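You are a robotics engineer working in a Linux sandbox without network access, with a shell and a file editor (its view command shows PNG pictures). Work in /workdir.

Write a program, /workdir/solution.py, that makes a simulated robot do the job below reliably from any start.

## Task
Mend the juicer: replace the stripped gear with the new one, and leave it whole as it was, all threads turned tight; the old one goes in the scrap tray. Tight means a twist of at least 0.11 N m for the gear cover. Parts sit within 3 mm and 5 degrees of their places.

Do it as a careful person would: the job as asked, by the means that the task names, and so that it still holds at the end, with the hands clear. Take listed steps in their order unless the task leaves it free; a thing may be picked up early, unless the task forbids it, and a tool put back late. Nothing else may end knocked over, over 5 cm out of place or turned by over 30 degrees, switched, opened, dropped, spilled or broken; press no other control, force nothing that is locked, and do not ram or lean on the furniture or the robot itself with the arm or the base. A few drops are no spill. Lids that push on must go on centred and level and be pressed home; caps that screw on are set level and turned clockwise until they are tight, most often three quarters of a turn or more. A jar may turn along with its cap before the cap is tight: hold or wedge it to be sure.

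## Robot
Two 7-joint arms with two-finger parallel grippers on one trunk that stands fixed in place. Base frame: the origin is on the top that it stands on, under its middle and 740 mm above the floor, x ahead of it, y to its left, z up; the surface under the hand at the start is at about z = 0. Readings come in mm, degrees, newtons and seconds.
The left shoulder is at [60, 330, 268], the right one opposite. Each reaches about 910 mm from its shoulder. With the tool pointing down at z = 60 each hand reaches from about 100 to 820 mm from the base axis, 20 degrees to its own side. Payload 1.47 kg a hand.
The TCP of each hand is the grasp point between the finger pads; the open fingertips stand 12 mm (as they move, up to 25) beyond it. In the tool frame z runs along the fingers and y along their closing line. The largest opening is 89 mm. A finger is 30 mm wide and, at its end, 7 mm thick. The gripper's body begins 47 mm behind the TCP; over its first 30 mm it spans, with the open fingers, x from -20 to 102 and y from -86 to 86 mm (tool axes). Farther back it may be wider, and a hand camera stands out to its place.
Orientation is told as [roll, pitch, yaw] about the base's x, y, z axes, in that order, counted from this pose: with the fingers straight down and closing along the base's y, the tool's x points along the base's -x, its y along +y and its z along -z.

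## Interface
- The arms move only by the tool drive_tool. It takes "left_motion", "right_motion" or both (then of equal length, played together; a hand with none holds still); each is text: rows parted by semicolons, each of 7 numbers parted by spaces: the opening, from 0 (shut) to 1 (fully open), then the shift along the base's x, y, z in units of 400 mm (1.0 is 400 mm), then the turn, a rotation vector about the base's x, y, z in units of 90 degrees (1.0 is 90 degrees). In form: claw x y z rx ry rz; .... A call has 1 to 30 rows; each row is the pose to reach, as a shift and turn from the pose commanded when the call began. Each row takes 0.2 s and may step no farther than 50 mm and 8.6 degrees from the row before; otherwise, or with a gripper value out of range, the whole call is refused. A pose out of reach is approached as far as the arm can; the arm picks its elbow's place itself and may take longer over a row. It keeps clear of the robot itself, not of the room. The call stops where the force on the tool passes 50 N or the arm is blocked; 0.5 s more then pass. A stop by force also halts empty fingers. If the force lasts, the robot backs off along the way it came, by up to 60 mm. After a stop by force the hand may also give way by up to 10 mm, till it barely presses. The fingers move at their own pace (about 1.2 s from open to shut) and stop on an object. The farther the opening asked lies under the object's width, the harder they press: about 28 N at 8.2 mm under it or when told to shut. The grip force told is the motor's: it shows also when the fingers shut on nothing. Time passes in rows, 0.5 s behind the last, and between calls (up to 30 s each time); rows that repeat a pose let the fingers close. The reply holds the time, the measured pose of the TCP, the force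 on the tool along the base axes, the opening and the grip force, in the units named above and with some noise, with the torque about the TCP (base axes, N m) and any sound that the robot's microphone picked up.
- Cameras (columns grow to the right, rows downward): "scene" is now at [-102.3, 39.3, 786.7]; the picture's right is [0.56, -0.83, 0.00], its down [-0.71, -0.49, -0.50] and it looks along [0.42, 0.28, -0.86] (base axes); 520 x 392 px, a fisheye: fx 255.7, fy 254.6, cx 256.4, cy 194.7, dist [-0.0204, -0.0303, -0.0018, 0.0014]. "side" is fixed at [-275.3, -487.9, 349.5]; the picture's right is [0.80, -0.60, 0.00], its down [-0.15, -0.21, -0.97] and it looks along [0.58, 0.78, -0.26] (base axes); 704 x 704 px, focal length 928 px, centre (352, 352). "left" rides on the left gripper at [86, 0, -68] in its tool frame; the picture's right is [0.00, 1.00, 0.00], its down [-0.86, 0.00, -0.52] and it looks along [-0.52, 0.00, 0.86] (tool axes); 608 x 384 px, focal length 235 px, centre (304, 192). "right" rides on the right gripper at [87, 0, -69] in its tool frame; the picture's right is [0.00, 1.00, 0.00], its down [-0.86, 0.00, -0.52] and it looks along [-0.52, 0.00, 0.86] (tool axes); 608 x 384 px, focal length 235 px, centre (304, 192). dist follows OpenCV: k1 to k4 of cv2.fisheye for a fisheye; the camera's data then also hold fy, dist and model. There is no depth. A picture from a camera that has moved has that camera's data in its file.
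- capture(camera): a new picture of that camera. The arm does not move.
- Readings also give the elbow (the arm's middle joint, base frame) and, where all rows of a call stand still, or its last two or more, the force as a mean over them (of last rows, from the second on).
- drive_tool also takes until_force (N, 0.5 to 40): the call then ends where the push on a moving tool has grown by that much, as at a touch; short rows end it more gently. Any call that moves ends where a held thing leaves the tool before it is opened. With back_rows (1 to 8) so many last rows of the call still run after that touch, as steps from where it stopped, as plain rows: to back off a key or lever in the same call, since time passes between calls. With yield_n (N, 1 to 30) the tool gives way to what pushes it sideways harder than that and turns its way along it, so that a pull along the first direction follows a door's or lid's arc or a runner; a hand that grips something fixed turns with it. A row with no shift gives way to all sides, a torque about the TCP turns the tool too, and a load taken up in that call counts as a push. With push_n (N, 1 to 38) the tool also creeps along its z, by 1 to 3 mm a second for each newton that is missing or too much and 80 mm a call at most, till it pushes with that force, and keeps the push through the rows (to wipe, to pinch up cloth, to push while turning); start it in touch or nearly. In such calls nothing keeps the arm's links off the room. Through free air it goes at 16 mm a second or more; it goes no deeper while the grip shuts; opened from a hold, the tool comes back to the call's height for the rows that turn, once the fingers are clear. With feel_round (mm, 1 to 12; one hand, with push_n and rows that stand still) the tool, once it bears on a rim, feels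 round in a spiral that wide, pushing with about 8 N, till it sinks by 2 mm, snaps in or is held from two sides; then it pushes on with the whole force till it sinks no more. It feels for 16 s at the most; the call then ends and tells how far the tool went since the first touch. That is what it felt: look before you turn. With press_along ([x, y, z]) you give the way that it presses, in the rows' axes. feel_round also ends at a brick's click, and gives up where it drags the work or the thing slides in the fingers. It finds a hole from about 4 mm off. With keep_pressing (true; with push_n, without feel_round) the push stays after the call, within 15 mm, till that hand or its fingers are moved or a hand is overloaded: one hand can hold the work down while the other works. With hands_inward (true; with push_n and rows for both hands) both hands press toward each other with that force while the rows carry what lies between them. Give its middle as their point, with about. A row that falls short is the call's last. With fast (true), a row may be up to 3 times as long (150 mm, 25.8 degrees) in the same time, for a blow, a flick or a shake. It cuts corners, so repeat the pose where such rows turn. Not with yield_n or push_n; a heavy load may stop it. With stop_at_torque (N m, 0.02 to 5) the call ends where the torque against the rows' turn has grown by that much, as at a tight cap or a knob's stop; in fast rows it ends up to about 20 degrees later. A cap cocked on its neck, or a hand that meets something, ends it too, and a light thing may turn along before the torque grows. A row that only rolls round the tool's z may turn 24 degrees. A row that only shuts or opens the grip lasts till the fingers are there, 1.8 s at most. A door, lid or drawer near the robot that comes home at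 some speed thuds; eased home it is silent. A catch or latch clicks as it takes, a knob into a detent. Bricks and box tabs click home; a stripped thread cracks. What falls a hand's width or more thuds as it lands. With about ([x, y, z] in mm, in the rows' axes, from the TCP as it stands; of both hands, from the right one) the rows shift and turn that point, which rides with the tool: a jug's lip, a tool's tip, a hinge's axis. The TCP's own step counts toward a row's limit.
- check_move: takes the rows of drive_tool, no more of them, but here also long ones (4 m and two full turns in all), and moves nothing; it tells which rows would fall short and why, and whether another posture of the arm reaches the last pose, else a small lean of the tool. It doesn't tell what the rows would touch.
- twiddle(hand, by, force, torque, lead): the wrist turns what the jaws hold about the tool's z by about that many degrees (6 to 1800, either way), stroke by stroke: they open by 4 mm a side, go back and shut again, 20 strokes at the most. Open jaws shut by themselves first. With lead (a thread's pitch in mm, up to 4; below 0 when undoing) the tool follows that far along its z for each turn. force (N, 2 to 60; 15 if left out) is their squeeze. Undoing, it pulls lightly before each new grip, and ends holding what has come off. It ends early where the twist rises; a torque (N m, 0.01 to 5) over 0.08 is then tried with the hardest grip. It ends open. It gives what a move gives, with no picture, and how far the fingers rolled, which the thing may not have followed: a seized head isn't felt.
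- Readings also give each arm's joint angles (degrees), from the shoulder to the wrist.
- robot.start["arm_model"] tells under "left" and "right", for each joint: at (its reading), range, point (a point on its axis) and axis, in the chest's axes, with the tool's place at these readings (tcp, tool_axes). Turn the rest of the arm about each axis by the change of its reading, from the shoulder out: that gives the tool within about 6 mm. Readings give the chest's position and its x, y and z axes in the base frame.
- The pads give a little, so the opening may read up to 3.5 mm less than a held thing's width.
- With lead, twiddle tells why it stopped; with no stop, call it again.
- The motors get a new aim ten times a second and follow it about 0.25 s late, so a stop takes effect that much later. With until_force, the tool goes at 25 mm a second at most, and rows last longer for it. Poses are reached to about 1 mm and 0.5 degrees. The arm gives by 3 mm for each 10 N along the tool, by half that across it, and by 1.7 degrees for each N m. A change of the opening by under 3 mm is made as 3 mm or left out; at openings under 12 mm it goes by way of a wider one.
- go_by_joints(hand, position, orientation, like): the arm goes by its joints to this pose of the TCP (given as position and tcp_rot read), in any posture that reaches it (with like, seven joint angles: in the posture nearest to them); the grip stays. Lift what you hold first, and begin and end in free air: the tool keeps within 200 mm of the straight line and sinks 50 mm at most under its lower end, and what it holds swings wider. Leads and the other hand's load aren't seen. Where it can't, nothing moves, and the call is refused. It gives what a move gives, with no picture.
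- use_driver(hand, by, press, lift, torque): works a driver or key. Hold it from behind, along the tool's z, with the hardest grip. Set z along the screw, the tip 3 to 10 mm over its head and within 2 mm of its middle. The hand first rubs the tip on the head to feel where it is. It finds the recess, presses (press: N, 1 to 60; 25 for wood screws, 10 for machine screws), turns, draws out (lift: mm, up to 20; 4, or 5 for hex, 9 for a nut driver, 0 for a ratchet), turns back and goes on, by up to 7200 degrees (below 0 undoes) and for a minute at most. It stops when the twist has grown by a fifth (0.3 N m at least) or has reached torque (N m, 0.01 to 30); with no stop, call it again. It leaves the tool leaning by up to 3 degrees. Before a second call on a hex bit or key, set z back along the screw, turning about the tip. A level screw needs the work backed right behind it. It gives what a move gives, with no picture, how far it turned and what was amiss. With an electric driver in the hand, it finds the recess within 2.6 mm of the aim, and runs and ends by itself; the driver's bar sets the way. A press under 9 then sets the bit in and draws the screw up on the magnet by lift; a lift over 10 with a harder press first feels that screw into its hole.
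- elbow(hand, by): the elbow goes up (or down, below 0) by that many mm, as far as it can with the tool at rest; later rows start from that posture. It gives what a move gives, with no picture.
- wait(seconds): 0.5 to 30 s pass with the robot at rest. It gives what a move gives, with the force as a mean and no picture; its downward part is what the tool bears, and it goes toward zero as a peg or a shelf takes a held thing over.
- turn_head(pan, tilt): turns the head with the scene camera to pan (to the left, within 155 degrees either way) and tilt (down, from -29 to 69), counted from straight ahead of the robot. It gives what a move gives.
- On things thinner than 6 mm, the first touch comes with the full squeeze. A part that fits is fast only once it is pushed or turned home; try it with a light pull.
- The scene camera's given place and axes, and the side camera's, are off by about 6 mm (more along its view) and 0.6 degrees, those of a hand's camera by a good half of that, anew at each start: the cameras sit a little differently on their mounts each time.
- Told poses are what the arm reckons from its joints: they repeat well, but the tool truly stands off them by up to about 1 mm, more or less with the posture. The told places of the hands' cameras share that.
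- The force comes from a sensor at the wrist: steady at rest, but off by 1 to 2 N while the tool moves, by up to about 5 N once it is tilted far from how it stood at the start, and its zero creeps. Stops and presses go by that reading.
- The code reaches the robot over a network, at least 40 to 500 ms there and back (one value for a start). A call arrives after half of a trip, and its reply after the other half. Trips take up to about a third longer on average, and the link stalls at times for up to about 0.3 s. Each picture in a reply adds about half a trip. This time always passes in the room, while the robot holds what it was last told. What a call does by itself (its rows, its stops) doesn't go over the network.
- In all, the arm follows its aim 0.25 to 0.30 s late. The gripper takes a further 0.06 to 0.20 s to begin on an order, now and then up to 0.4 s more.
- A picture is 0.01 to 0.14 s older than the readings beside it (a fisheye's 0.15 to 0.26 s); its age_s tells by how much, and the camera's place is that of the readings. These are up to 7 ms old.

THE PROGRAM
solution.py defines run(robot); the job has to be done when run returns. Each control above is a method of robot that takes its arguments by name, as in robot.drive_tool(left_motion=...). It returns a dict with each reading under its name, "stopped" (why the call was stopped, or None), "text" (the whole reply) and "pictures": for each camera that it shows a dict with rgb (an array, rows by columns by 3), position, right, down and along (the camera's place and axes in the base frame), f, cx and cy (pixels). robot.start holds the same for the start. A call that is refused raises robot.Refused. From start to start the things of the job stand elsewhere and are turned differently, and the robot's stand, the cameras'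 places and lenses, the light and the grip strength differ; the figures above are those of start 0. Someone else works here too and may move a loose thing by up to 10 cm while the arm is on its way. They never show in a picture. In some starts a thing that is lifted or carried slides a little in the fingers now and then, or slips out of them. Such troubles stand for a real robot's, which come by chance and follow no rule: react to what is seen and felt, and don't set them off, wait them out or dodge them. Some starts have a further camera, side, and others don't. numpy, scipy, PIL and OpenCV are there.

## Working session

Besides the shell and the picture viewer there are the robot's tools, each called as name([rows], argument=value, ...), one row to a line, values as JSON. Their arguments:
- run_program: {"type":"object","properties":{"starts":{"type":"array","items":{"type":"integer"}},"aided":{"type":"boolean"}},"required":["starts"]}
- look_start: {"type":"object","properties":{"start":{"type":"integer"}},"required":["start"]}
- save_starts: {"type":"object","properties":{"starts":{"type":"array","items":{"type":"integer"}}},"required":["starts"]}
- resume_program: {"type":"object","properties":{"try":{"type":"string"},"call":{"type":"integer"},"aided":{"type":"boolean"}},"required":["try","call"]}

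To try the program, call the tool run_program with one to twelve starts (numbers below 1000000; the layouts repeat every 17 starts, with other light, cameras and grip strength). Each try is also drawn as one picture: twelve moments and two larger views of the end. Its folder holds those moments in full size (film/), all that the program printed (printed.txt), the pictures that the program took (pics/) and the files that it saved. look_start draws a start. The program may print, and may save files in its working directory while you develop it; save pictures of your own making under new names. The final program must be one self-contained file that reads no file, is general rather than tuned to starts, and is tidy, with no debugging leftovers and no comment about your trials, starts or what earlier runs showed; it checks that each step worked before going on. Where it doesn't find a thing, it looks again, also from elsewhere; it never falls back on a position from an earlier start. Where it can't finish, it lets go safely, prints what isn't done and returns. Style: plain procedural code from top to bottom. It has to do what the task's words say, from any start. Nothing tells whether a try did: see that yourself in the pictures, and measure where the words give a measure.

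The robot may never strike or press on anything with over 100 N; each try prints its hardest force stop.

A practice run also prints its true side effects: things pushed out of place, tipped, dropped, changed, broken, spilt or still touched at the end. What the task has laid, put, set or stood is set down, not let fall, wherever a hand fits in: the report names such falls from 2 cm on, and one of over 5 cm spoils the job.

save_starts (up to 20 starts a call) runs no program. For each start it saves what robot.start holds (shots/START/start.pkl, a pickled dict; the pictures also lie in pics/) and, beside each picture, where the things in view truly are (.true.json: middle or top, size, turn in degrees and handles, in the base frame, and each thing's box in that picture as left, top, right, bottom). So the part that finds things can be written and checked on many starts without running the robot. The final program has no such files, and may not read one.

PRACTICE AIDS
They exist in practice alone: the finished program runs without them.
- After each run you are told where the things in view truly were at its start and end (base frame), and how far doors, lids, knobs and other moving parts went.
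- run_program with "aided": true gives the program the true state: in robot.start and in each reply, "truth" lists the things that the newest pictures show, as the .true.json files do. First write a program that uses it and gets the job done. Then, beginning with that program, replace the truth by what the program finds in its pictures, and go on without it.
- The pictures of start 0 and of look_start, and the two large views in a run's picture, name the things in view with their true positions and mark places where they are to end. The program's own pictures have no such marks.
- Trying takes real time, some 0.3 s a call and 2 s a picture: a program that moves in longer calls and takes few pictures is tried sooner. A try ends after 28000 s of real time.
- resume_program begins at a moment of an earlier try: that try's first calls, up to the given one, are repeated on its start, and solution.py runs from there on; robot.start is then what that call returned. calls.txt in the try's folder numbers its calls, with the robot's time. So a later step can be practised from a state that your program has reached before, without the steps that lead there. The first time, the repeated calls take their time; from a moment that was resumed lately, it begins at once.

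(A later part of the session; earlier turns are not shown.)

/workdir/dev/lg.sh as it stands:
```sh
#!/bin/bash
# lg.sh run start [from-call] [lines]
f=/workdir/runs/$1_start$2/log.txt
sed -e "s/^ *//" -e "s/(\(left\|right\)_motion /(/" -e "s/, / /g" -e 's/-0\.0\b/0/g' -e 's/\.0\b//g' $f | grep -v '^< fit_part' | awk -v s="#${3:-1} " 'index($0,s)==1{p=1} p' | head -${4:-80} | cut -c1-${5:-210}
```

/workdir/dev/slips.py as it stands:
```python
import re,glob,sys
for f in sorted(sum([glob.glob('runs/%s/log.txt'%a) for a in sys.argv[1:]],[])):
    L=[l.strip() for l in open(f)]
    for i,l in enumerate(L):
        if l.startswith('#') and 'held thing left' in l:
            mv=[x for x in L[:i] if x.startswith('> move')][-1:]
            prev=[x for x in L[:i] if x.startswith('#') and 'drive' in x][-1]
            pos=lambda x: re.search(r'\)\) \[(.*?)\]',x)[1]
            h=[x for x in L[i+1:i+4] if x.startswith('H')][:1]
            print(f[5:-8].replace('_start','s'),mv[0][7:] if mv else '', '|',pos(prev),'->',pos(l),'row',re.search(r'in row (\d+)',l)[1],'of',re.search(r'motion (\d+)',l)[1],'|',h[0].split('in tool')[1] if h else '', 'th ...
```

run_program(starts=[33,36,41,46,49,50,51,52,53,54,55,56], aided=true)

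```text
start 33: the program ran to its end; ended at 475 s after 289 calls; force stops 0; side effects: none; picture: runs/026_start33/film.png
truly, at the start (base frame, mm): juicer base middle [133.0, 186.0, 40.0], turned -30.0 degrees; new gear middle [271.0, -17.0, 10.0], turned -83.0 degrees; juice jug middle [142.0, 181.0, 115.0], turned -30.0 degrees; strainer middle [133.0, 186.0, 147.0], turned -30.0 degrees; juicing cone middle [133.0, 186.0, 165.0], turned -30.0 degrees; gear cover middle [133.0, 186.0, 87.0], turned -30.0 degrees; press scrap top [342.0, 130.0, 4.0], turned -73.0 degrees; scrap tray middle [342.0, 130.0, 13.0], turned -73.0 degrees; planet carrier middle [421.0, 371.0, 23.0], turned 45.0 degrees; ring gear middle [410.0, 297.0, 29.0], turned 45.0 degrees; nylon planet gear middle [467.0, 424.0, 19.0], turned 45.0 degrees; nylon planet gear middle [502.0, 389.0, 19.0], turned 45.0 degrees; steel planet gear middle [502.0, 460.0, 19.0], turned 45.0 degrees; gear board middle [474.0, 361.0, 12.0], turned 135.0 degrees; wear plate middle [484.0, 308.0, 23.0], turned 45.0 degrees; steel planet gear middle [537.0, 424.0, 19.0], turned 45.0 degrees
truly, at the end (base frame, mm): juicer base middle [133.0, 186.0, 40.0], turned -30.0 degrees; new gear middle [162.0, 169.0, 72.0], turned -35.0 degrees; juice jug middle [142.0, 181.0, 115.0], turned -29.0 degrees; strainer middle [133.0, 187.0, 147.0], turned -30.0 degrees; juicing cone middle [133.0, 186.0, 165.0], turned -30.0 degrees; gear cover middle [133.0, 186.0, 87.0], turned -116.0 degrees; stripped gear middle [341.0, 131.0, 13.0], turned -30.0 degrees; press scrap top [342.0, 130.0, 4.0], turned -73.0 degrees; scrap tray middle [342.0, 130.0, 13.0], turned -73.0 degrees; ring gear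 middle [410.0, 297.0, 29.0], turned 45.0 degrees; planet carrier middle [421.0, 371.0, 23.0], turned 45.0 degrees; juicer leaflet middle [-234.0, 13.0, 133.0], turned 50.0 degrees; wear plate middle [484.0, 308.0, 23.0], turned 45.0 degrees
Done; the cover took a twist of 0.19 N m.
end 289 calls 45 pics 682 s real; cpu 19

start 36: the program ran to its end; ended at 541 s after 292 calls; force stops 0; side effects: none; picture: runs/026_start36/film.png
truly, at the start (base frame, mm): juicer base middle [403.0, -263.0, 40.0], turned -134.0 degrees; new gear middle [151.0, -245.0, 10.0], turned 99.0 degrees; juice jug middle [396.0, -271.0, 115.0], turned -134.0 degrees; strainer middle [403.0, -263.0, 147.0], turned -134.0 degrees; juicing cone middle [403.0, -263.0, 165.0], turned -134.0 degrees; gear cover middle [403.0, -263.0, 87.0], turned -134.0 degrees; press scrap top [235.0, -400.0, 4.0], turned -90.0 degrees; scrap tray middle [235.0, -400.0, 13.0], turned -90.0 degrees; ring gear middle [270.0, -550.0, 29.0], turned -90.0 degrees; planet carrier middle [315.0, -610.0, 23.0], turned -90.0 degrees; wear plate middle [225.0, -610.0, 23.0], turned -90.0 degrees; gear board middle [270.0, -640.0, 12.0], turned 0.0 degrees; nylon planet gear middle [320.0, -680.0, 19.0], turned -90.0 degrees; juicer leaflet middle [577.0, 110.0, 133.0], turned -106.0 degrees; nylon planet gear middle [270.0, -680.0, 19.0], turned -90.0 degrees
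truly, at the end (base frame, mm): juicer base middle [403.0, -263.0, 40.0], turned -134.0 degrees; new gear middle [379.0, -287.0, 72.0], turned 9.0 degrees; juice jug middle [395.0, -270.0, 115.0], turned -134.0 degrees; strainer middle [403.0, -262.0, 147.0], turned -134.0 degrees; juicing cone middle [403.0, -262.0, 165.0], turned -69.0 degrees; gear cover middle [403.0, -263.0, 87.0], turned 108.0 degrees; stripped gear middle [238.0, -399.0, 14.0], turned -104.0 degrees; press scrap top [235.0, -400.0, 4.0], turned -90.0 degrees; scrap tray middle [235.0, -400.0, 13.0], turned -90.0 degrees; ring gear middle [270.0, -550.0, 29.0], turned -90.0 degrees; planet carrier middle [315.0, -610.0, 23.0], turned -90.0 degrees; juicer leaflet middle [577.0, 110.0, 133.0], turned -106.0 degrees
Done; the cover took a twist of 0.18 N m.
end 292 calls 46 pics 745 s real; cpu 20

start 41: the program ran to its end; ended at 486 s after 257 calls; force stops 0; side effects: none; picture: runs/026_start41/film.png
truly, at the start (base frame, mm): juicer base middle [277.0, 204.0, 40.0], turned -111.0 degrees; new gear middle [104.0, -53.0, 10.0], turned -28.0 degrees; juice jug middle [273.0, 194.0, 115.0], turned -111.0 degrees; strainer middle [277.0, 204.0, 147.0], turned -111.0 degrees; juicing cone middle [277.0, 204.0, 165.0], turned -111.0 degrees; gear cover middle [277.0, 204.0, 87.0], turned -111.0 degrees; press scrap top [235.0, -200.0, 4.0], turned -90.0 degrees; juicer leaflet middle [528.0, 364.0, 133.0], turned -76.0 degrees; scrap tray middle [235.0, -200.0, 13.0], turned -90.0 degrees
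truly, at the end (base frame, mm): juicer base middle [276.0, 204.0, 40.0], turned -112.0 degrees; new gear middle [264.0, 173.0, 72.0], turned 72.0 degrees; juice jug middle [272.0, 194.0, 115.0], turned -112.0 degrees; strainer middle [276.0, 204.0, 147.0], turned -112.0 degrees; juicing cone middle [277.0, 204.0, 165.0], turned -108.0 degrees; gear cover middle [276.0, 204.0, 87.0], turned -62.0 degrees; stripped gear middle [239.0, -199.0, 13.0], turned -111.0 degrees; press scrap top [235.0, -200.0, 4.0], turned -90.0 degrees; juicer leaflet middle [528.0, 364.0, 133.0], turned -76.0 degrees
Done; the cover took a twist of 0.19 N m.
end 257 calls 39 pics 685 s real; cpu 18

start 46: the program ran to its end; ended at 411 s after 261 calls; force stops 0; side effects: none; picture: runs/026_start46/film.png
truly, at the start (base frame, mm): juicer base middle [347.0, 184.0, 40.0], turned -108.0 degrees; new gear middle [95.0, -49.0, 10.0], turned -167.0 degrees; juice jug middle [344.0, 174.0, 115.0], turned -108.0 degrees; strainer middle [347.0, 184.0, 147.0], turned -108.0 degrees; juicing cone middle [347.0, 184.0, 165.0], turned -108.0 degrees; gear cover middle [347.0, 184.0, 87.0], turned -108.0 degrees; press scrap top [206.0, 39.0, 4.0], turned 110.0 degrees; juicer leaflet middle [659.0, 142.0, 133.0], turned -141.0 degrees; scrap tray middle [206.0, 39.0, 13.0], turned 110.0 degrees
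truly, at the end (base frame, mm): juicer base middle [347.0, 184.0, 40.0], turned -108.0 degrees; new gear middle [337.0, 152.0, 72.0], turned 178.0 degrees; juice jug middle [343.0, 174.0, 115.0], turned -108.0 degrees; strainer middle [347.0, 184.0, 147.0], turned -108.0 degrees; juicing cone middle [347.0, 184.0, 165.0], turned -77.0 degrees; gear cover middle [347.0, 184.0, 87.0], turned -63.0 degrees; stripped gear middle [204.0, 41.0, 13.0], turned -93.0 degrees; press scrap top [206.0, 39.0, 4.0], turned 111.0 degrees; scrap tray middle [206.0, 39.0, 13.0], turned 111.0 degrees; juicer leaflet middle [659.0, 142.0, 133.0], turned -141.0 degrees
Done; the cover took a twist of 0.19 N m.
end 261 calls 39 pics 630 s real; cpu 18

start 49: the program ran to its end; ended at 507 s after 277 calls; force stops 0; side effects: none; picture: runs/026_start49/film.png
truly, at the start (base frame, mm): juicer base middle [193.0, 58.0, 40.0], turned -52.0 degrees; new gear middle [109.0, -83.0, 10.0], turned -84.0 degrees; juice jug middle [199.0, 49.0, 115.0], turned -52.0 degrees; strainer middle [193.0, 58.0, 147.0], turned -52.0 degrees; juicing cone middle [193.0, 58.0, 165.0], turned -52.0 degrees; gear cover middle [193.0, 58.0, 87.0], turned -52.0 degrees; press scrap top [192.0, -216.0, 4.0], turned 104.0 degrees; juicer leaflet middle [573.0, 262.0, 133.0], turned -88.0 degrees; scrap tray middle [192.0, -216.0, 13.0], turned 104.0 degrees
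truly, at the end (base frame, mm): juicer base middle [192.0, 57.0, 40.0], turned -53.0 degrees; new gear middle [213.0, 30.0, 72.0], turned 65.0 degrees; drive gear middle [193.0, 57.0, 122.0], turned -8.0 degrees; juice jug middle [199.0, 48.0, 115.0], turned -53.0 degrees; strainer middle [192.0, 57.0, 147.0], turned -53.0 degrees; juicing cone middle [193.0, 58.0, 165.0], turned -37.0 degrees; gear cover middle [192.0, 57.0, 87.0], turned 11.0 degrees; stripped gear middle [189.0, -214.0, 14.0], turned -52.0 degrees; press scrap top [192.0, -216.0, 4.0], turned 104.0 degrees; scrap tray middle [192.0, -216.0, 13.0], turned 104.0 degrees
Done; the cover took a twist of 0.17 N m.
end 277 calls 45 pics 663 s real; cpu 19

start 50: the program ran to its end; ended at 436 s after 275 calls; force stops 0; side effects: none; picture: runs/026_start50/film.png
truly, at the start (base frame, mm): juicer base middle [133.0, 186.0, 40.0], turned -30.0 degrees; new gear middle [271.0, -18.0, 10.0], turned -83.0 degrees; juice jug middle [142.0, 181.0, 115.0], turned -30.0 degrees; strainer middle [133.0, 186.0, 147.0], turned -30.0 degrees; juicing cone middle [133.0, 186.0, 165.0], turned -30.0 degrees; gear cover middle [133.0, 186.0, 87.0], turned -30.0 degrees; press scrap top [342.0, 130.0, 4.0], turned -73.0 degrees; planet carrier middle [421.0, 371.0, 23.0], turned 45.0 degrees; ring gear middle [410.0, 297.0, 29.0], turned 45.0 degrees; nylon planet gear middle [467.0, 424.0, 19.0], turned 45.0 degrees; wear plate middle [484.0, 308.0, 23.0], turned 45.0 degrees; nylon planet gear middle [502.0, 389.0, 19.0], turned 45.0 degrees; gear board middle [474.0, 361.0, 12.0], turned 135.0 degrees; steel planet gear middle [502.0, 460.0, 19.0], turned 45.0 degrees; nylon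 planet gear middle [537.0, 354.0, 19.0], turned 45.0 degrees; steel planet gear middle [537.0, 424.0, 19.0], turned 45.0 degrees
truly, at the end (base frame, mm): juicer base middle [132.0, 186.0, 40.0], turned -30.0 degrees; new gear middle [162.0, 169.0, 72.0], turned 127.0 degrees; juice jug middle [142.0, 181.0, 115.0], turned -29.0 degrees; strainer middle [133.0, 187.0, 147.0], turned -29.0 degrees; juicing cone middle [132.0, 186.0, 165.0], turned -30.0 degrees; gear cover middle [132.0, 186.0, 87.0], turned -117.0 degrees; stripped gear middle [341.0, 130.0, 13.0], turned 0.0 degrees; press scrap top [342.0, 130.0, 4.0], turned -73.0 degrees; scrap tray middle [342.0, 130.0, 13.0], turned -73.0 degrees; ring gear middle [410.0, 297.0, 29.0], turned 45.0 degrees; planet carrier middle [421.0, 371.0, 23.0], turned 45.0 degrees; juicer leaflet middle [-234.0, 13.0, 133.0], turned 50.0 degrees; wear plate middle [484.0, 308.0, 23.0], turned 45.0 degrees
Done; the cover took a twist of 0.18 N m.
end 275 calls 43 pics 664 s real; cpu 18

start 51: the program ran to its end; ended at 479 s after 272 calls; force stops 0; side effects: none; picture: runs/026_start51/film.png
truly, at the start (base frame, mm): juicer base middle [310.0, 192.0, 40.0], turned -115.0 degrees; new gear middle [165.0, 159.0, 10.0], turned -47.0 degrees; juice jug middle [306.0, 182.0, 115.0], turned -115.0 degrees; strainer middle [310.0, 192.0, 147.0], turned -115.0 degrees; juicing cone middle [310.0, 192.0, 165.0], turned -115.0 degrees; gear cover middle [310.0, 192.0, 87.0], turned -115.0 degrees; press scrap top [185.0, -50.0, 4.0], turned -90.0 degrees; juicer leaflet middle [464.0, 534.0, 133.0], turned -85.0 degrees; scrap tray middle [185.0, -50.0, 13.0], turned -90.0 degrees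; ring gear middle [220.0, -200.0, 29.0], turned -90.0 degrees; planet carrier middle [265.0, -260.0, 23.0], turned -90.0 degrees
truly, at the end (base frame, mm): juicer base middle [310.0, 192.0, 40.0], turned -115.0 degrees; new gear middle [295.0, 161.0, 72.0], turned 109.0 degrees; juice jug middle [305.0, 181.0, 115.0], turned -117.0 degrees; strainer middle [310.0, 192.0, 147.0], turned -117.0 degrees; juicing cone middle [311.0, 192.0, 165.0], turned -109.0 degrees; gear cover middle [310.0, 192.0, 87.0], turned -74.0 degrees; stripped gear middle [184.0, -48.0, 13.0], turned -115.0 degrees; press scrap top [185.0, -50.0, 4.0], turned -90.0 degrees; scrap tray middle [185.0, -50.0, 13.0], turned -90.0 degrees; juicer leaflet middle [464.0, 534.0, 133.0], turned -85.0 degrees
#87 !! move cover table/put_aside/set_down the hand was stopped on its way: stopped in row 13 (right ha
#134 !! move new gear base/grip new gear the fingers did not come down round the new gear
Done; the cover took a twist of 0.18 N m.
end 272 calls 45 pics 695 s real; cpu 19

start 52: the program ran to its end; ended at 580 s after 290 calls; force stops 0; side effects: none; picture: runs/026_start52/film.png
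truly, at the start (base frame, mm): juicer base middle [284.0, 181.0, 40.0], turned -60.0 degrees; new gear middle [43.0, 108.0, 10.0], turned 102.0 degrees; juice jug middle [289.0, 171.0, 115.0], turned -60.0 degrees; strainer middle [284.0, 181.0, 147.0], turned -60.0 degrees; juicing cone middle [284.0, 181.0, 165.0], turned -60.0 degrees; gear cover middle [284.0, 181.0, 87.0], turned -60.0 degrees; press scrap top [185.0, -50.0, 4.0], turned -90.0 degrees; juicer leaflet middle [546.0, 422.0, 133.0], turned -90.0 degrees
truly, at the end (base frame, mm): juicer base middle [286.0, 173.0, 40.0], turned -69.0 degrees; new gear middle [298.0, 142.0, 72.0], turned 106.0 degrees; juice jug middle [289.0, 163.0, 115.0], turned -69.0 degrees; strainer middle [285.0, 173.0, 147.0], turned -69.0 degrees; juicing cone middle [286.0, 173.0, 165.0], turned -66.0 degrees; gear cover middle [286.0, 173.0, 87.0], turned -9.0 degrees; stripped gear middle [191.0, -48.0, 14.0], turned -60.0 degrees; press scrap top [185.0, -50.0, 4.0], turned -90.0 degrees; scrap tray middle [185.0, -50.0, 13.0], turned -90.0 degrees; juicer leaflet middle [546.0, 422.0, 133.0], turned -90.0 degrees; ring gear middle [220.0, -200.0, 29.0], turned -90.0 degrees
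#165 !! move drive gear base/bring_to_seat the drive gear does not go home
Done; the cover took a twist of 0.16 N m.
end 290 calls 44 pics 768 s real; cpu 19

start 53: the program ran to its end; ended at 141 s after 250 calls; force stops 0; side effects: none; picture: runs/026_start53/film.png
truly, at the start (base frame, mm): juicer base middle [403.0, -263.0, 40.0], turned -134.0 degrees; new gear middle [151.0, -245.0, 10.0], turned 99.0 degrees; juice jug middle [396.0, -271.0, 115.0], turned -134.0 degrees; strainer middle [403.0, -263.0, 147.0], turned -134.0 degrees; juicing cone middle [403.0, -263.0, 165.0], turned -134.0 degrees; gear cover middle [403.0, -263.0, 87.0], turned -134.0 degrees; press scrap top [235.0, -400.0, 4.0], turned -90.0 degrees; ring gear middle [270.0, -550.0, 29.0], turned -90.0 degrees; planet carrier middle [315.0, -610.0, 23.0], turned -90.0 degrees; nylon planet gear middle [320.0, -680.0, 19.0], turned -90.0 degrees; wear plate middle [225.0, -610.0, 23.0], turned -90.0 degrees; gear board middle [270.0, -640.0, 12.0], turned 0.0 degrees; scrap tray middle [235.0, -400.0, 13.0], turned -90.0 degrees; nylon planet gear middle [270.0, -680.0, 19.0], turned -90.0 degrees; steel planet gear middle [320.0, -730.0, 19.0], turned -90.0 degrees; nylon planet gear middle [220.0, -680.0, 19.0], turned -90.0 degrees
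truly, at the end (base frame, mm): juicer base middle [403.0, -263.0, 40.0], turned -134.0 degrees; new gear middle [151.0, -245.0, 10.0], turned 99.0 degrees; juice jug middle [396.0, -271.0, 115.0], turned -134.0 degrees; strainer middle [403.0, -263.0, 147.0], turned -134.0 degrees; juicing cone middle [403.0, -263.0, 165.0], turned -134.0 degrees; gear cover middle [403.0, -263.0, 87.0], turned -134.0 degrees; press scrap top [235.0, -400.0, 4.0], turned -90.0 degrees; scrap tray middle [235.0, -400.0, 13.0], turned -90.0 degrees; ring gear middle [270.0, -550.0, 29.0], turned -90.0 degrees; wear plate middle [225.0, -610.0, 23.0], turned -90.0 degrees; planet carrier middle [315.0, -610.0, 23.0], turned -90.0 degrees; gear board middle [270.0, -640.0, 12.0], turned 0.0 degrees
#44 !! move new gear table/grip new gear the fingers did not come down round the new gear
#61 !! recover new gear/check_part new gear/examine new gear the hand cannot get there
#78 !! recover new gear/check_part new gear/examine new gear the hand cannot get there
#95 !! recover new gear/check_part new gear/examine new gear the hand cannot get there
#112 !! recover new gear/check_part new gear/examine new gear the hand cannot get there
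#129 !! recover new gear/check_part new gear/examine new gear the hand cannot get there
#146 !! recover new gear/check_part new gear/examine new gear the hand cannot get there
#163 !! recover new gear/check_part new gear/examine new gear the hand cannot get there
#180 !! recover new gear/check_part new gear/examine new gear the hand cannot get there
Not done: the hand cannot get there
end 250 calls 27 pics 432 s real; cpu 14

start 54: the program ran to its end; ended at 490 s after 257 calls; force stops 0; side effects: none; picture: runs/026_start54/film.png
truly, at the start (base frame, mm): juicer base middle [241.0, 227.0, 40.0], turned -93.0 degrees; new gear middle [142.0, 119.0, 10.0], turned -168.0 degrees; juice jug middle [240.0, 216.0, 115.0], turned -93.0 degrees; strainer middle [241.0, 227.0, 147.0], turned -93.0 degrees; juicing cone middle [241.0, 227.0, 165.0], turned -93.0 degrees; gear cover middle [241.0, 227.0, 87.0], turned -93.0 degrees; press scrap top [185.0, -50.0, 4.0], turned -90.0 degrees; juicer leaflet middle [483.0, 534.0, 133.0], turned -87.0 degrees; scrap tray middle [185.0, -50.0, 13.0], turned -90.0 degrees; ring gear middle [220.0, -200.0, 29.0], turned -90.0 degrees
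truly, at the end (base frame, mm): juicer base middle [241.0, 227.0, 40.0], turned -93.0 degrees; new gear middle [239.0, 193.0, 72.0], turned -123.0 degrees; juice jug middle [240.0, 216.0, 115.0], turned -93.0 degrees; strainer middle [241.0, 227.0, 147.0], turned -93.0 degrees; juicing cone middle [241.0, 227.0, 165.0], turned -93.0 degrees; gear cover middle [241.0, 227.0, 87.0], turned -46.0 degrees; stripped gear middle [184.0, -47.0, 13.0], turned -93.0 degrees; press scrap top [185.0, -50.0, 4.0], turned -90.0 degrees; scrap tray middle [185.0, -50.0, 13.0], turned -90.0 degrees; juicer leaflet middle [483.0, 534.0, 133.0], turned -87.0 degrees
Done; the cover took a twist of 0.17 N m.
end 257 calls 39 pics 668 s real; cpu 18

start 55: the program ran to its end; ended at 443 s after 257 calls; force stops 0; side effects: none; picture: runs/026_start55/film.png
truly, at the start (base frame, mm): juicer base middle [311.0, 186.0, 40.0], turned -97.0 degrees; new gear middle [144.0, 164.0, 10.0], turned -107.0 degrees; juice jug middle [310.0, 176.0, 115.0], turned -97.0 degrees; strainer middle [311.0, 186.0, 147.0], turned -97.0 degrees; juicing cone middle [311.0, 186.0, 165.0], turned -97.0 degrees; gear cover middle [311.0, 186.0, 87.0], turned -97.0 degrees; press scrap top [185.0, -50.0, 4.0], turned -90.0 degrees; juicer leaflet middle [422.0, 544.0, 133.0], turned -85.0 degrees; scrap tray middle [185.0, -50.0, 13.0], turned -90.0 degrees; ring gear middle [220.0, -200.0, 29.0], turned -90.0 degrees
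truly, at the end (base frame, mm): juicer base middle [310.0, 181.0, 40.0], turned -93.0 degrees; new gear middle [308.0, 147.0, 72.0], turned 15.0 degrees; juice jug middle [310.0, 170.0, 115.0], turned -94.0 degrees; strainer middle [311.0, 181.0, 147.0], turned -94.0 degrees; juicing cone middle [311.0, 181.0, 165.0], turned -97.0 degrees; gear cover middle [310.0, 181.0, 87.0], turned -49.0 degrees; stripped gear middle [189.0, -48.0, 13.0], turned -97.0 degrees; press scrap top [185.0, -50.0, 4.0], turned -90.0 degrees; scrap tray middle [185.0, -50.0, 13.0], turned -90.0 degrees; juicer leaflet middle [422.0, 544.0, 133.0], turned -85.0 degrees
Done; the cover took a twist of 0.18 N m.
end 257 calls 39 pics 661 s real; cpu 18

start 56: the program ran to its end; ended at 409 s after 252 calls; force stops 0; side effects: none; picture: runs/026_start56/film.png
truly, at the start (base frame, mm): juicer base middle [335.0, -194.0, 40.0], turned 77.0 degrees; new gear middle [284.0, -51.0, 10.0], turned 12.0 degrees; juice jug middle [338.0, -184.0, 115.0], turned 77.0 degrees; strainer middle [335.0, -194.0, 147.0], turned 77.0 degrees; juicing cone middle [335.0, -194.0, 165.0], turned 77.0 degrees; gear cover middle [335.0, -194.0, 87.0], turned 77.0 degrees; press scrap top [148.0, -77.0, 4.0], turned -136.0 degrees; juicer leaflet middle [246.0, -584.0, 133.0], turned 124.0 degrees; scrap tray middle [148.0, -77.0, 13.0], turned -136.0 degrees
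truly, at the end (base frame, mm): juicer base middle [335.0, -194.0, 40.0], turned 77.0 degrees; new gear middle [343.0, -162.0, 72.0], turned -166.0 degrees; juice jug middle [338.0, -185.0, 115.0], turned 74.0 degrees; strainer middle [335.0, -195.0, 147.0], turned 74.0 degrees; juicing cone middle [335.0, -194.0, 165.0], turned 105.0 degrees; gear cover middle [335.0, -194.0, 87.0], turned -71.0 degrees; stripped gear middle [150.0, -84.0, 14.0], turned 76.0 degrees; press scrap top [148.0, -77.0, 4.0], turned -136.0 degrees; scrap tray middle [148.0, -77.0, 13.0], turned -136.0 degrees; juicer leaflet middle [244.0, -585.0, 133.0], turned 125.0 degrees
Done; the cover took a twist of 0.18 N m.
end 252 calls 38 pics 670 s real; cpu 18
```

```bash
cd /workdir && cat > dev/knock.py <<'E'
import re,glob,sys
for f in sorted(sum([glob.glob('runs/%s/log.txt'%a) for a in sys.argv[1:]],[])):
    mv=fn=call=''
    for l in open(f):
        l=l.strip()
        if l.startswith('> move'): mv=l[7:]
        elif l.startswith('> '): fn=l[2:16]
        if l.startswith('#') and 'drive' in l: call=l.split()[0]
        m=re.match(r'T (.*?) \[.*moved (\d+)',l)
        if m and int(m[2])>=3 and m[1] not in mv.replace('cover','gear cover').replace('cone','juicing cone').replace('jug','juice jug strainer').replace('old gear','stripped gear'):
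            print(f[5:-8].replace('_start','s'),mv,'/',fn,call,l[2:])
E
python dev/knock.py '026_*' | cut -c1-150; grep -h GAP runs/026_*/log.txt | awk '{print $2,$3,$4}' | sort -n | head -12 | tr '\n' ';'; echo;  python dev/slips.py '026_*'; dev/lg.sh 026 53 38 9 420
```

```text
026s52 new gear base / look_at_seat 0 #138 juicer base [286.0 174.0 40.0] tilt 0 yaw -68.0 footz 0.0 moved 7
026s55 new gear base / look_at_seat - #139 juicer base [310.0 181.0 40.0] tilt 0 yaw -93.0 footz 0.0 moved 5
-75 examine old;-75 examine old;-75 examine old;-75 examine old;-75 examine old;-75 examine old;-75 examine old;-75 examine old;-75 examine old;-75 examine old;-75 examine old;-70 put_in_tray ;
026s51 cover table | 309.5, 191.9, 257.4 -> 365.6, -50.1, 87.8 row 13 of 13 |  [-1.1 -4.0 62.8] tilt 0 footz 0.0 
#38 capture v013
< calibrate [0 0.8 -3 0.5 0 0.2]
> grip new gear
> examine new gear
#39 check_move left hand would fall short: row 1 2 3 4 5 6 7 8 9 10 (row 1: the arm would meet the other arm; short by 7 mm and 20 degrees; no clear posture reaches the last pose from here; it does with
#40 check_move every row is in reach
GAP -22 examine new gear
#41 t56.5 drive ((4)) [149.1 -244.7 103] [0 0 0.4] F [-0.1 0 0.1] M [0 -0.02 0.01] w 22.1 J7 -78.1 
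#42 capture v014
```

```bash
cd /workdir && dev/lg.sh 026 53 41 8 420; grep -E "^ *#(4[89]|5[0-9]|6[01]) " runs/026_start53/log.txt | sed 's/^ *//' | cut -c1-260 | head -8; echo; dev/lg.sh 026 55 133 18 230; grep -h GAP runs/026_*/log.txt | awk '$2<0{print $3,$4,int($2/10)*10}' | sort | uniq -c | tr '\n' ';' | sed 's/  */ /g'
```

```text
#41 t56.5 drive ((4)) [149.1 -244.7 103] [0 0 0.4] F [-0.1 0 0.1] M [0 -0.02 0.01] w 22.1 J7 -78.1 
#42 capture v014
< recognise new gear [149.4 -244.5 0] = [149.4 -244.6 0] err [-1.6 0.4]
< examine new gear = {..} 
#43 t58.1 drive ((3)) [148.9 -244.4 49.8] [0 0 -0.1] F [-0.2 -0.2 0.2] M [0.02 -0.03 0.01] w 22.1 J7 -76.3 
#44 t59.8 drive ((11) (until_force 2.50)) [148.6 -244.7 45.2] [0 0 -0.1] F [0 -0.1 0.2] M [0.01 0 0] w 22.1 J7 -76.1 left hand out of reach approached as far as the arm can: row 5 (row 5: the arm would meet the robot's body; short by 5 mm and 0 degrees)
!! Trouble('the fingers did not come down round the new gear')
> recover new gear
#48 capture v015
#49 check_move left hand would fall short: row 1, 2, 3, 4, 5, 6, 7, 8, 9, 10 (row 1: the arm would meet the other arm; short by 4.0 mm and 21.0 degrees; no clear posture reaches the last pose from here; it does with
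#50 check_move left hand would fall short: row 2 (row 2: the arm would meet the other arm; short by 24.0 mm and 16.0 degrees; no clear posture reaches the last pose from here; it does with the tool turned by [-13.0,
#51 check_move left hand would fall short: row 1, 2, 3, 4, 5, 6, 7 (row 1: the arm would meet the other arm; short by 6.0 mm and 21.0 degrees; no clear posture reaches the last pose from here; it does with the tool 
#52 check_move left hand would fall short: row 1, 2, 3, 4, 5, 6, 7, 8, 9 (row 1: the arm would meet the other arm; short by 5.0 mm and 19.0 degrees; another posture of the arm reaches the last pose)
#53 check_move left hand would fall short: row 1, 2, 3, 4 (row 1: the arm would meet the other arm; short by 2.0 mm and 4.0 degrees; another posture of the arm reaches the last pose)
#54 check_move left hand would fall short: row 1, 2, 3, 4, 5, 6, 7, 8, 9, 10 (row 1: the arm would meet the other arm; short by 4.0 mm and 24.0 degrees; no clear posture reaches the last pose from here; it does with
#55 t66.2 drive ((left_motion 22)) [149.4, -243.8, 146.1] [0.0, 0.0, 0.6] F [-0.1, -0.2, 0.0] M [0.02, 0.0, 0.0] w 30.1 J7 -79.9 left hand out of reach, approached as far as the arm can: row 1 (row 1: the arm would meet the other arm; short by 9.0 mm and 5.0 d

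#133 t219.7 drive ((4) (until_force 9.00)) [144.4 164.7 49.5] [0.2 -0.1 -120.3] F [-0.1 0.5 -0.2] M [-0.08 -0.03 0.01] w 12.8 J7 42.3 
H new gear in tool [-1.3 -0.9 21.5] tilt 0 footz 18
> bring_to_seat 
#134 check_move every row is in reach
GAP 98 bring_to_seat 
> look_at_seat -0.10 132.30
#135 t224.2 drive ((18)) [372.8 186.5 159.7] [0 -0.1 -0.3] F [-0.1 0.5 -0.2] M [-0.08 -0.02 0.01] w 12.8 J7 -96.6 
H new gear in tool [-0.2 0.5 21.7] tilt 0 footz 129
#136 capture v023
< recognise base [312.4 186.3 0] = [312.5 186.2 0] err [1.5 0.2]
< pin_direction [312.5 186.2 0] = -97.65 
#137 t226.5 drive ((5)) [308.3 152.1 132.2] [0 0 0.1] F [-0.2 0.6 -0.2] M [-0.1 -0.03 0.01] w 12.8 J7 -89.4 
H new gear in tool [0.3 -0.1 21.2] tilt 0 footz 101
#138 t229.5 drive ((18) (until_force 3.00)) [307.8 152.5 107.3] [0 0 0.2] F [-1.2 0.5 -0.2] M [-0.09 -0.05 0.01] w 12.8 J7 -88.3 
H new gear in tool [-0.2 0.5 21.3] tilt 0 footz 76
#139 t248 drive ((2) (feel_round 3.00) (push_n 6.00)) [308.3 147.2 93.1] [-0.3 -0.6 -0.3] F [0.5 -7.5 9.1] M [-0.11 0.04 0.05] w 12.8 J7 -87.6 the right tool went since the first touch: [0.8 -5.5 0.1]
T juicer base [310 181 40] tilt 0 yaw -93 footz 0 moved 5
H new gear in tool [-0.5 -0.1 21.1] tilt 0 footz 62
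 2 examine new -10; 11 examine new -20; 1 examine new 0; 11 examine old -70; 7 put_in_tray -50; 3 put_in_tray -60; 1 put_in_tray -70;
```

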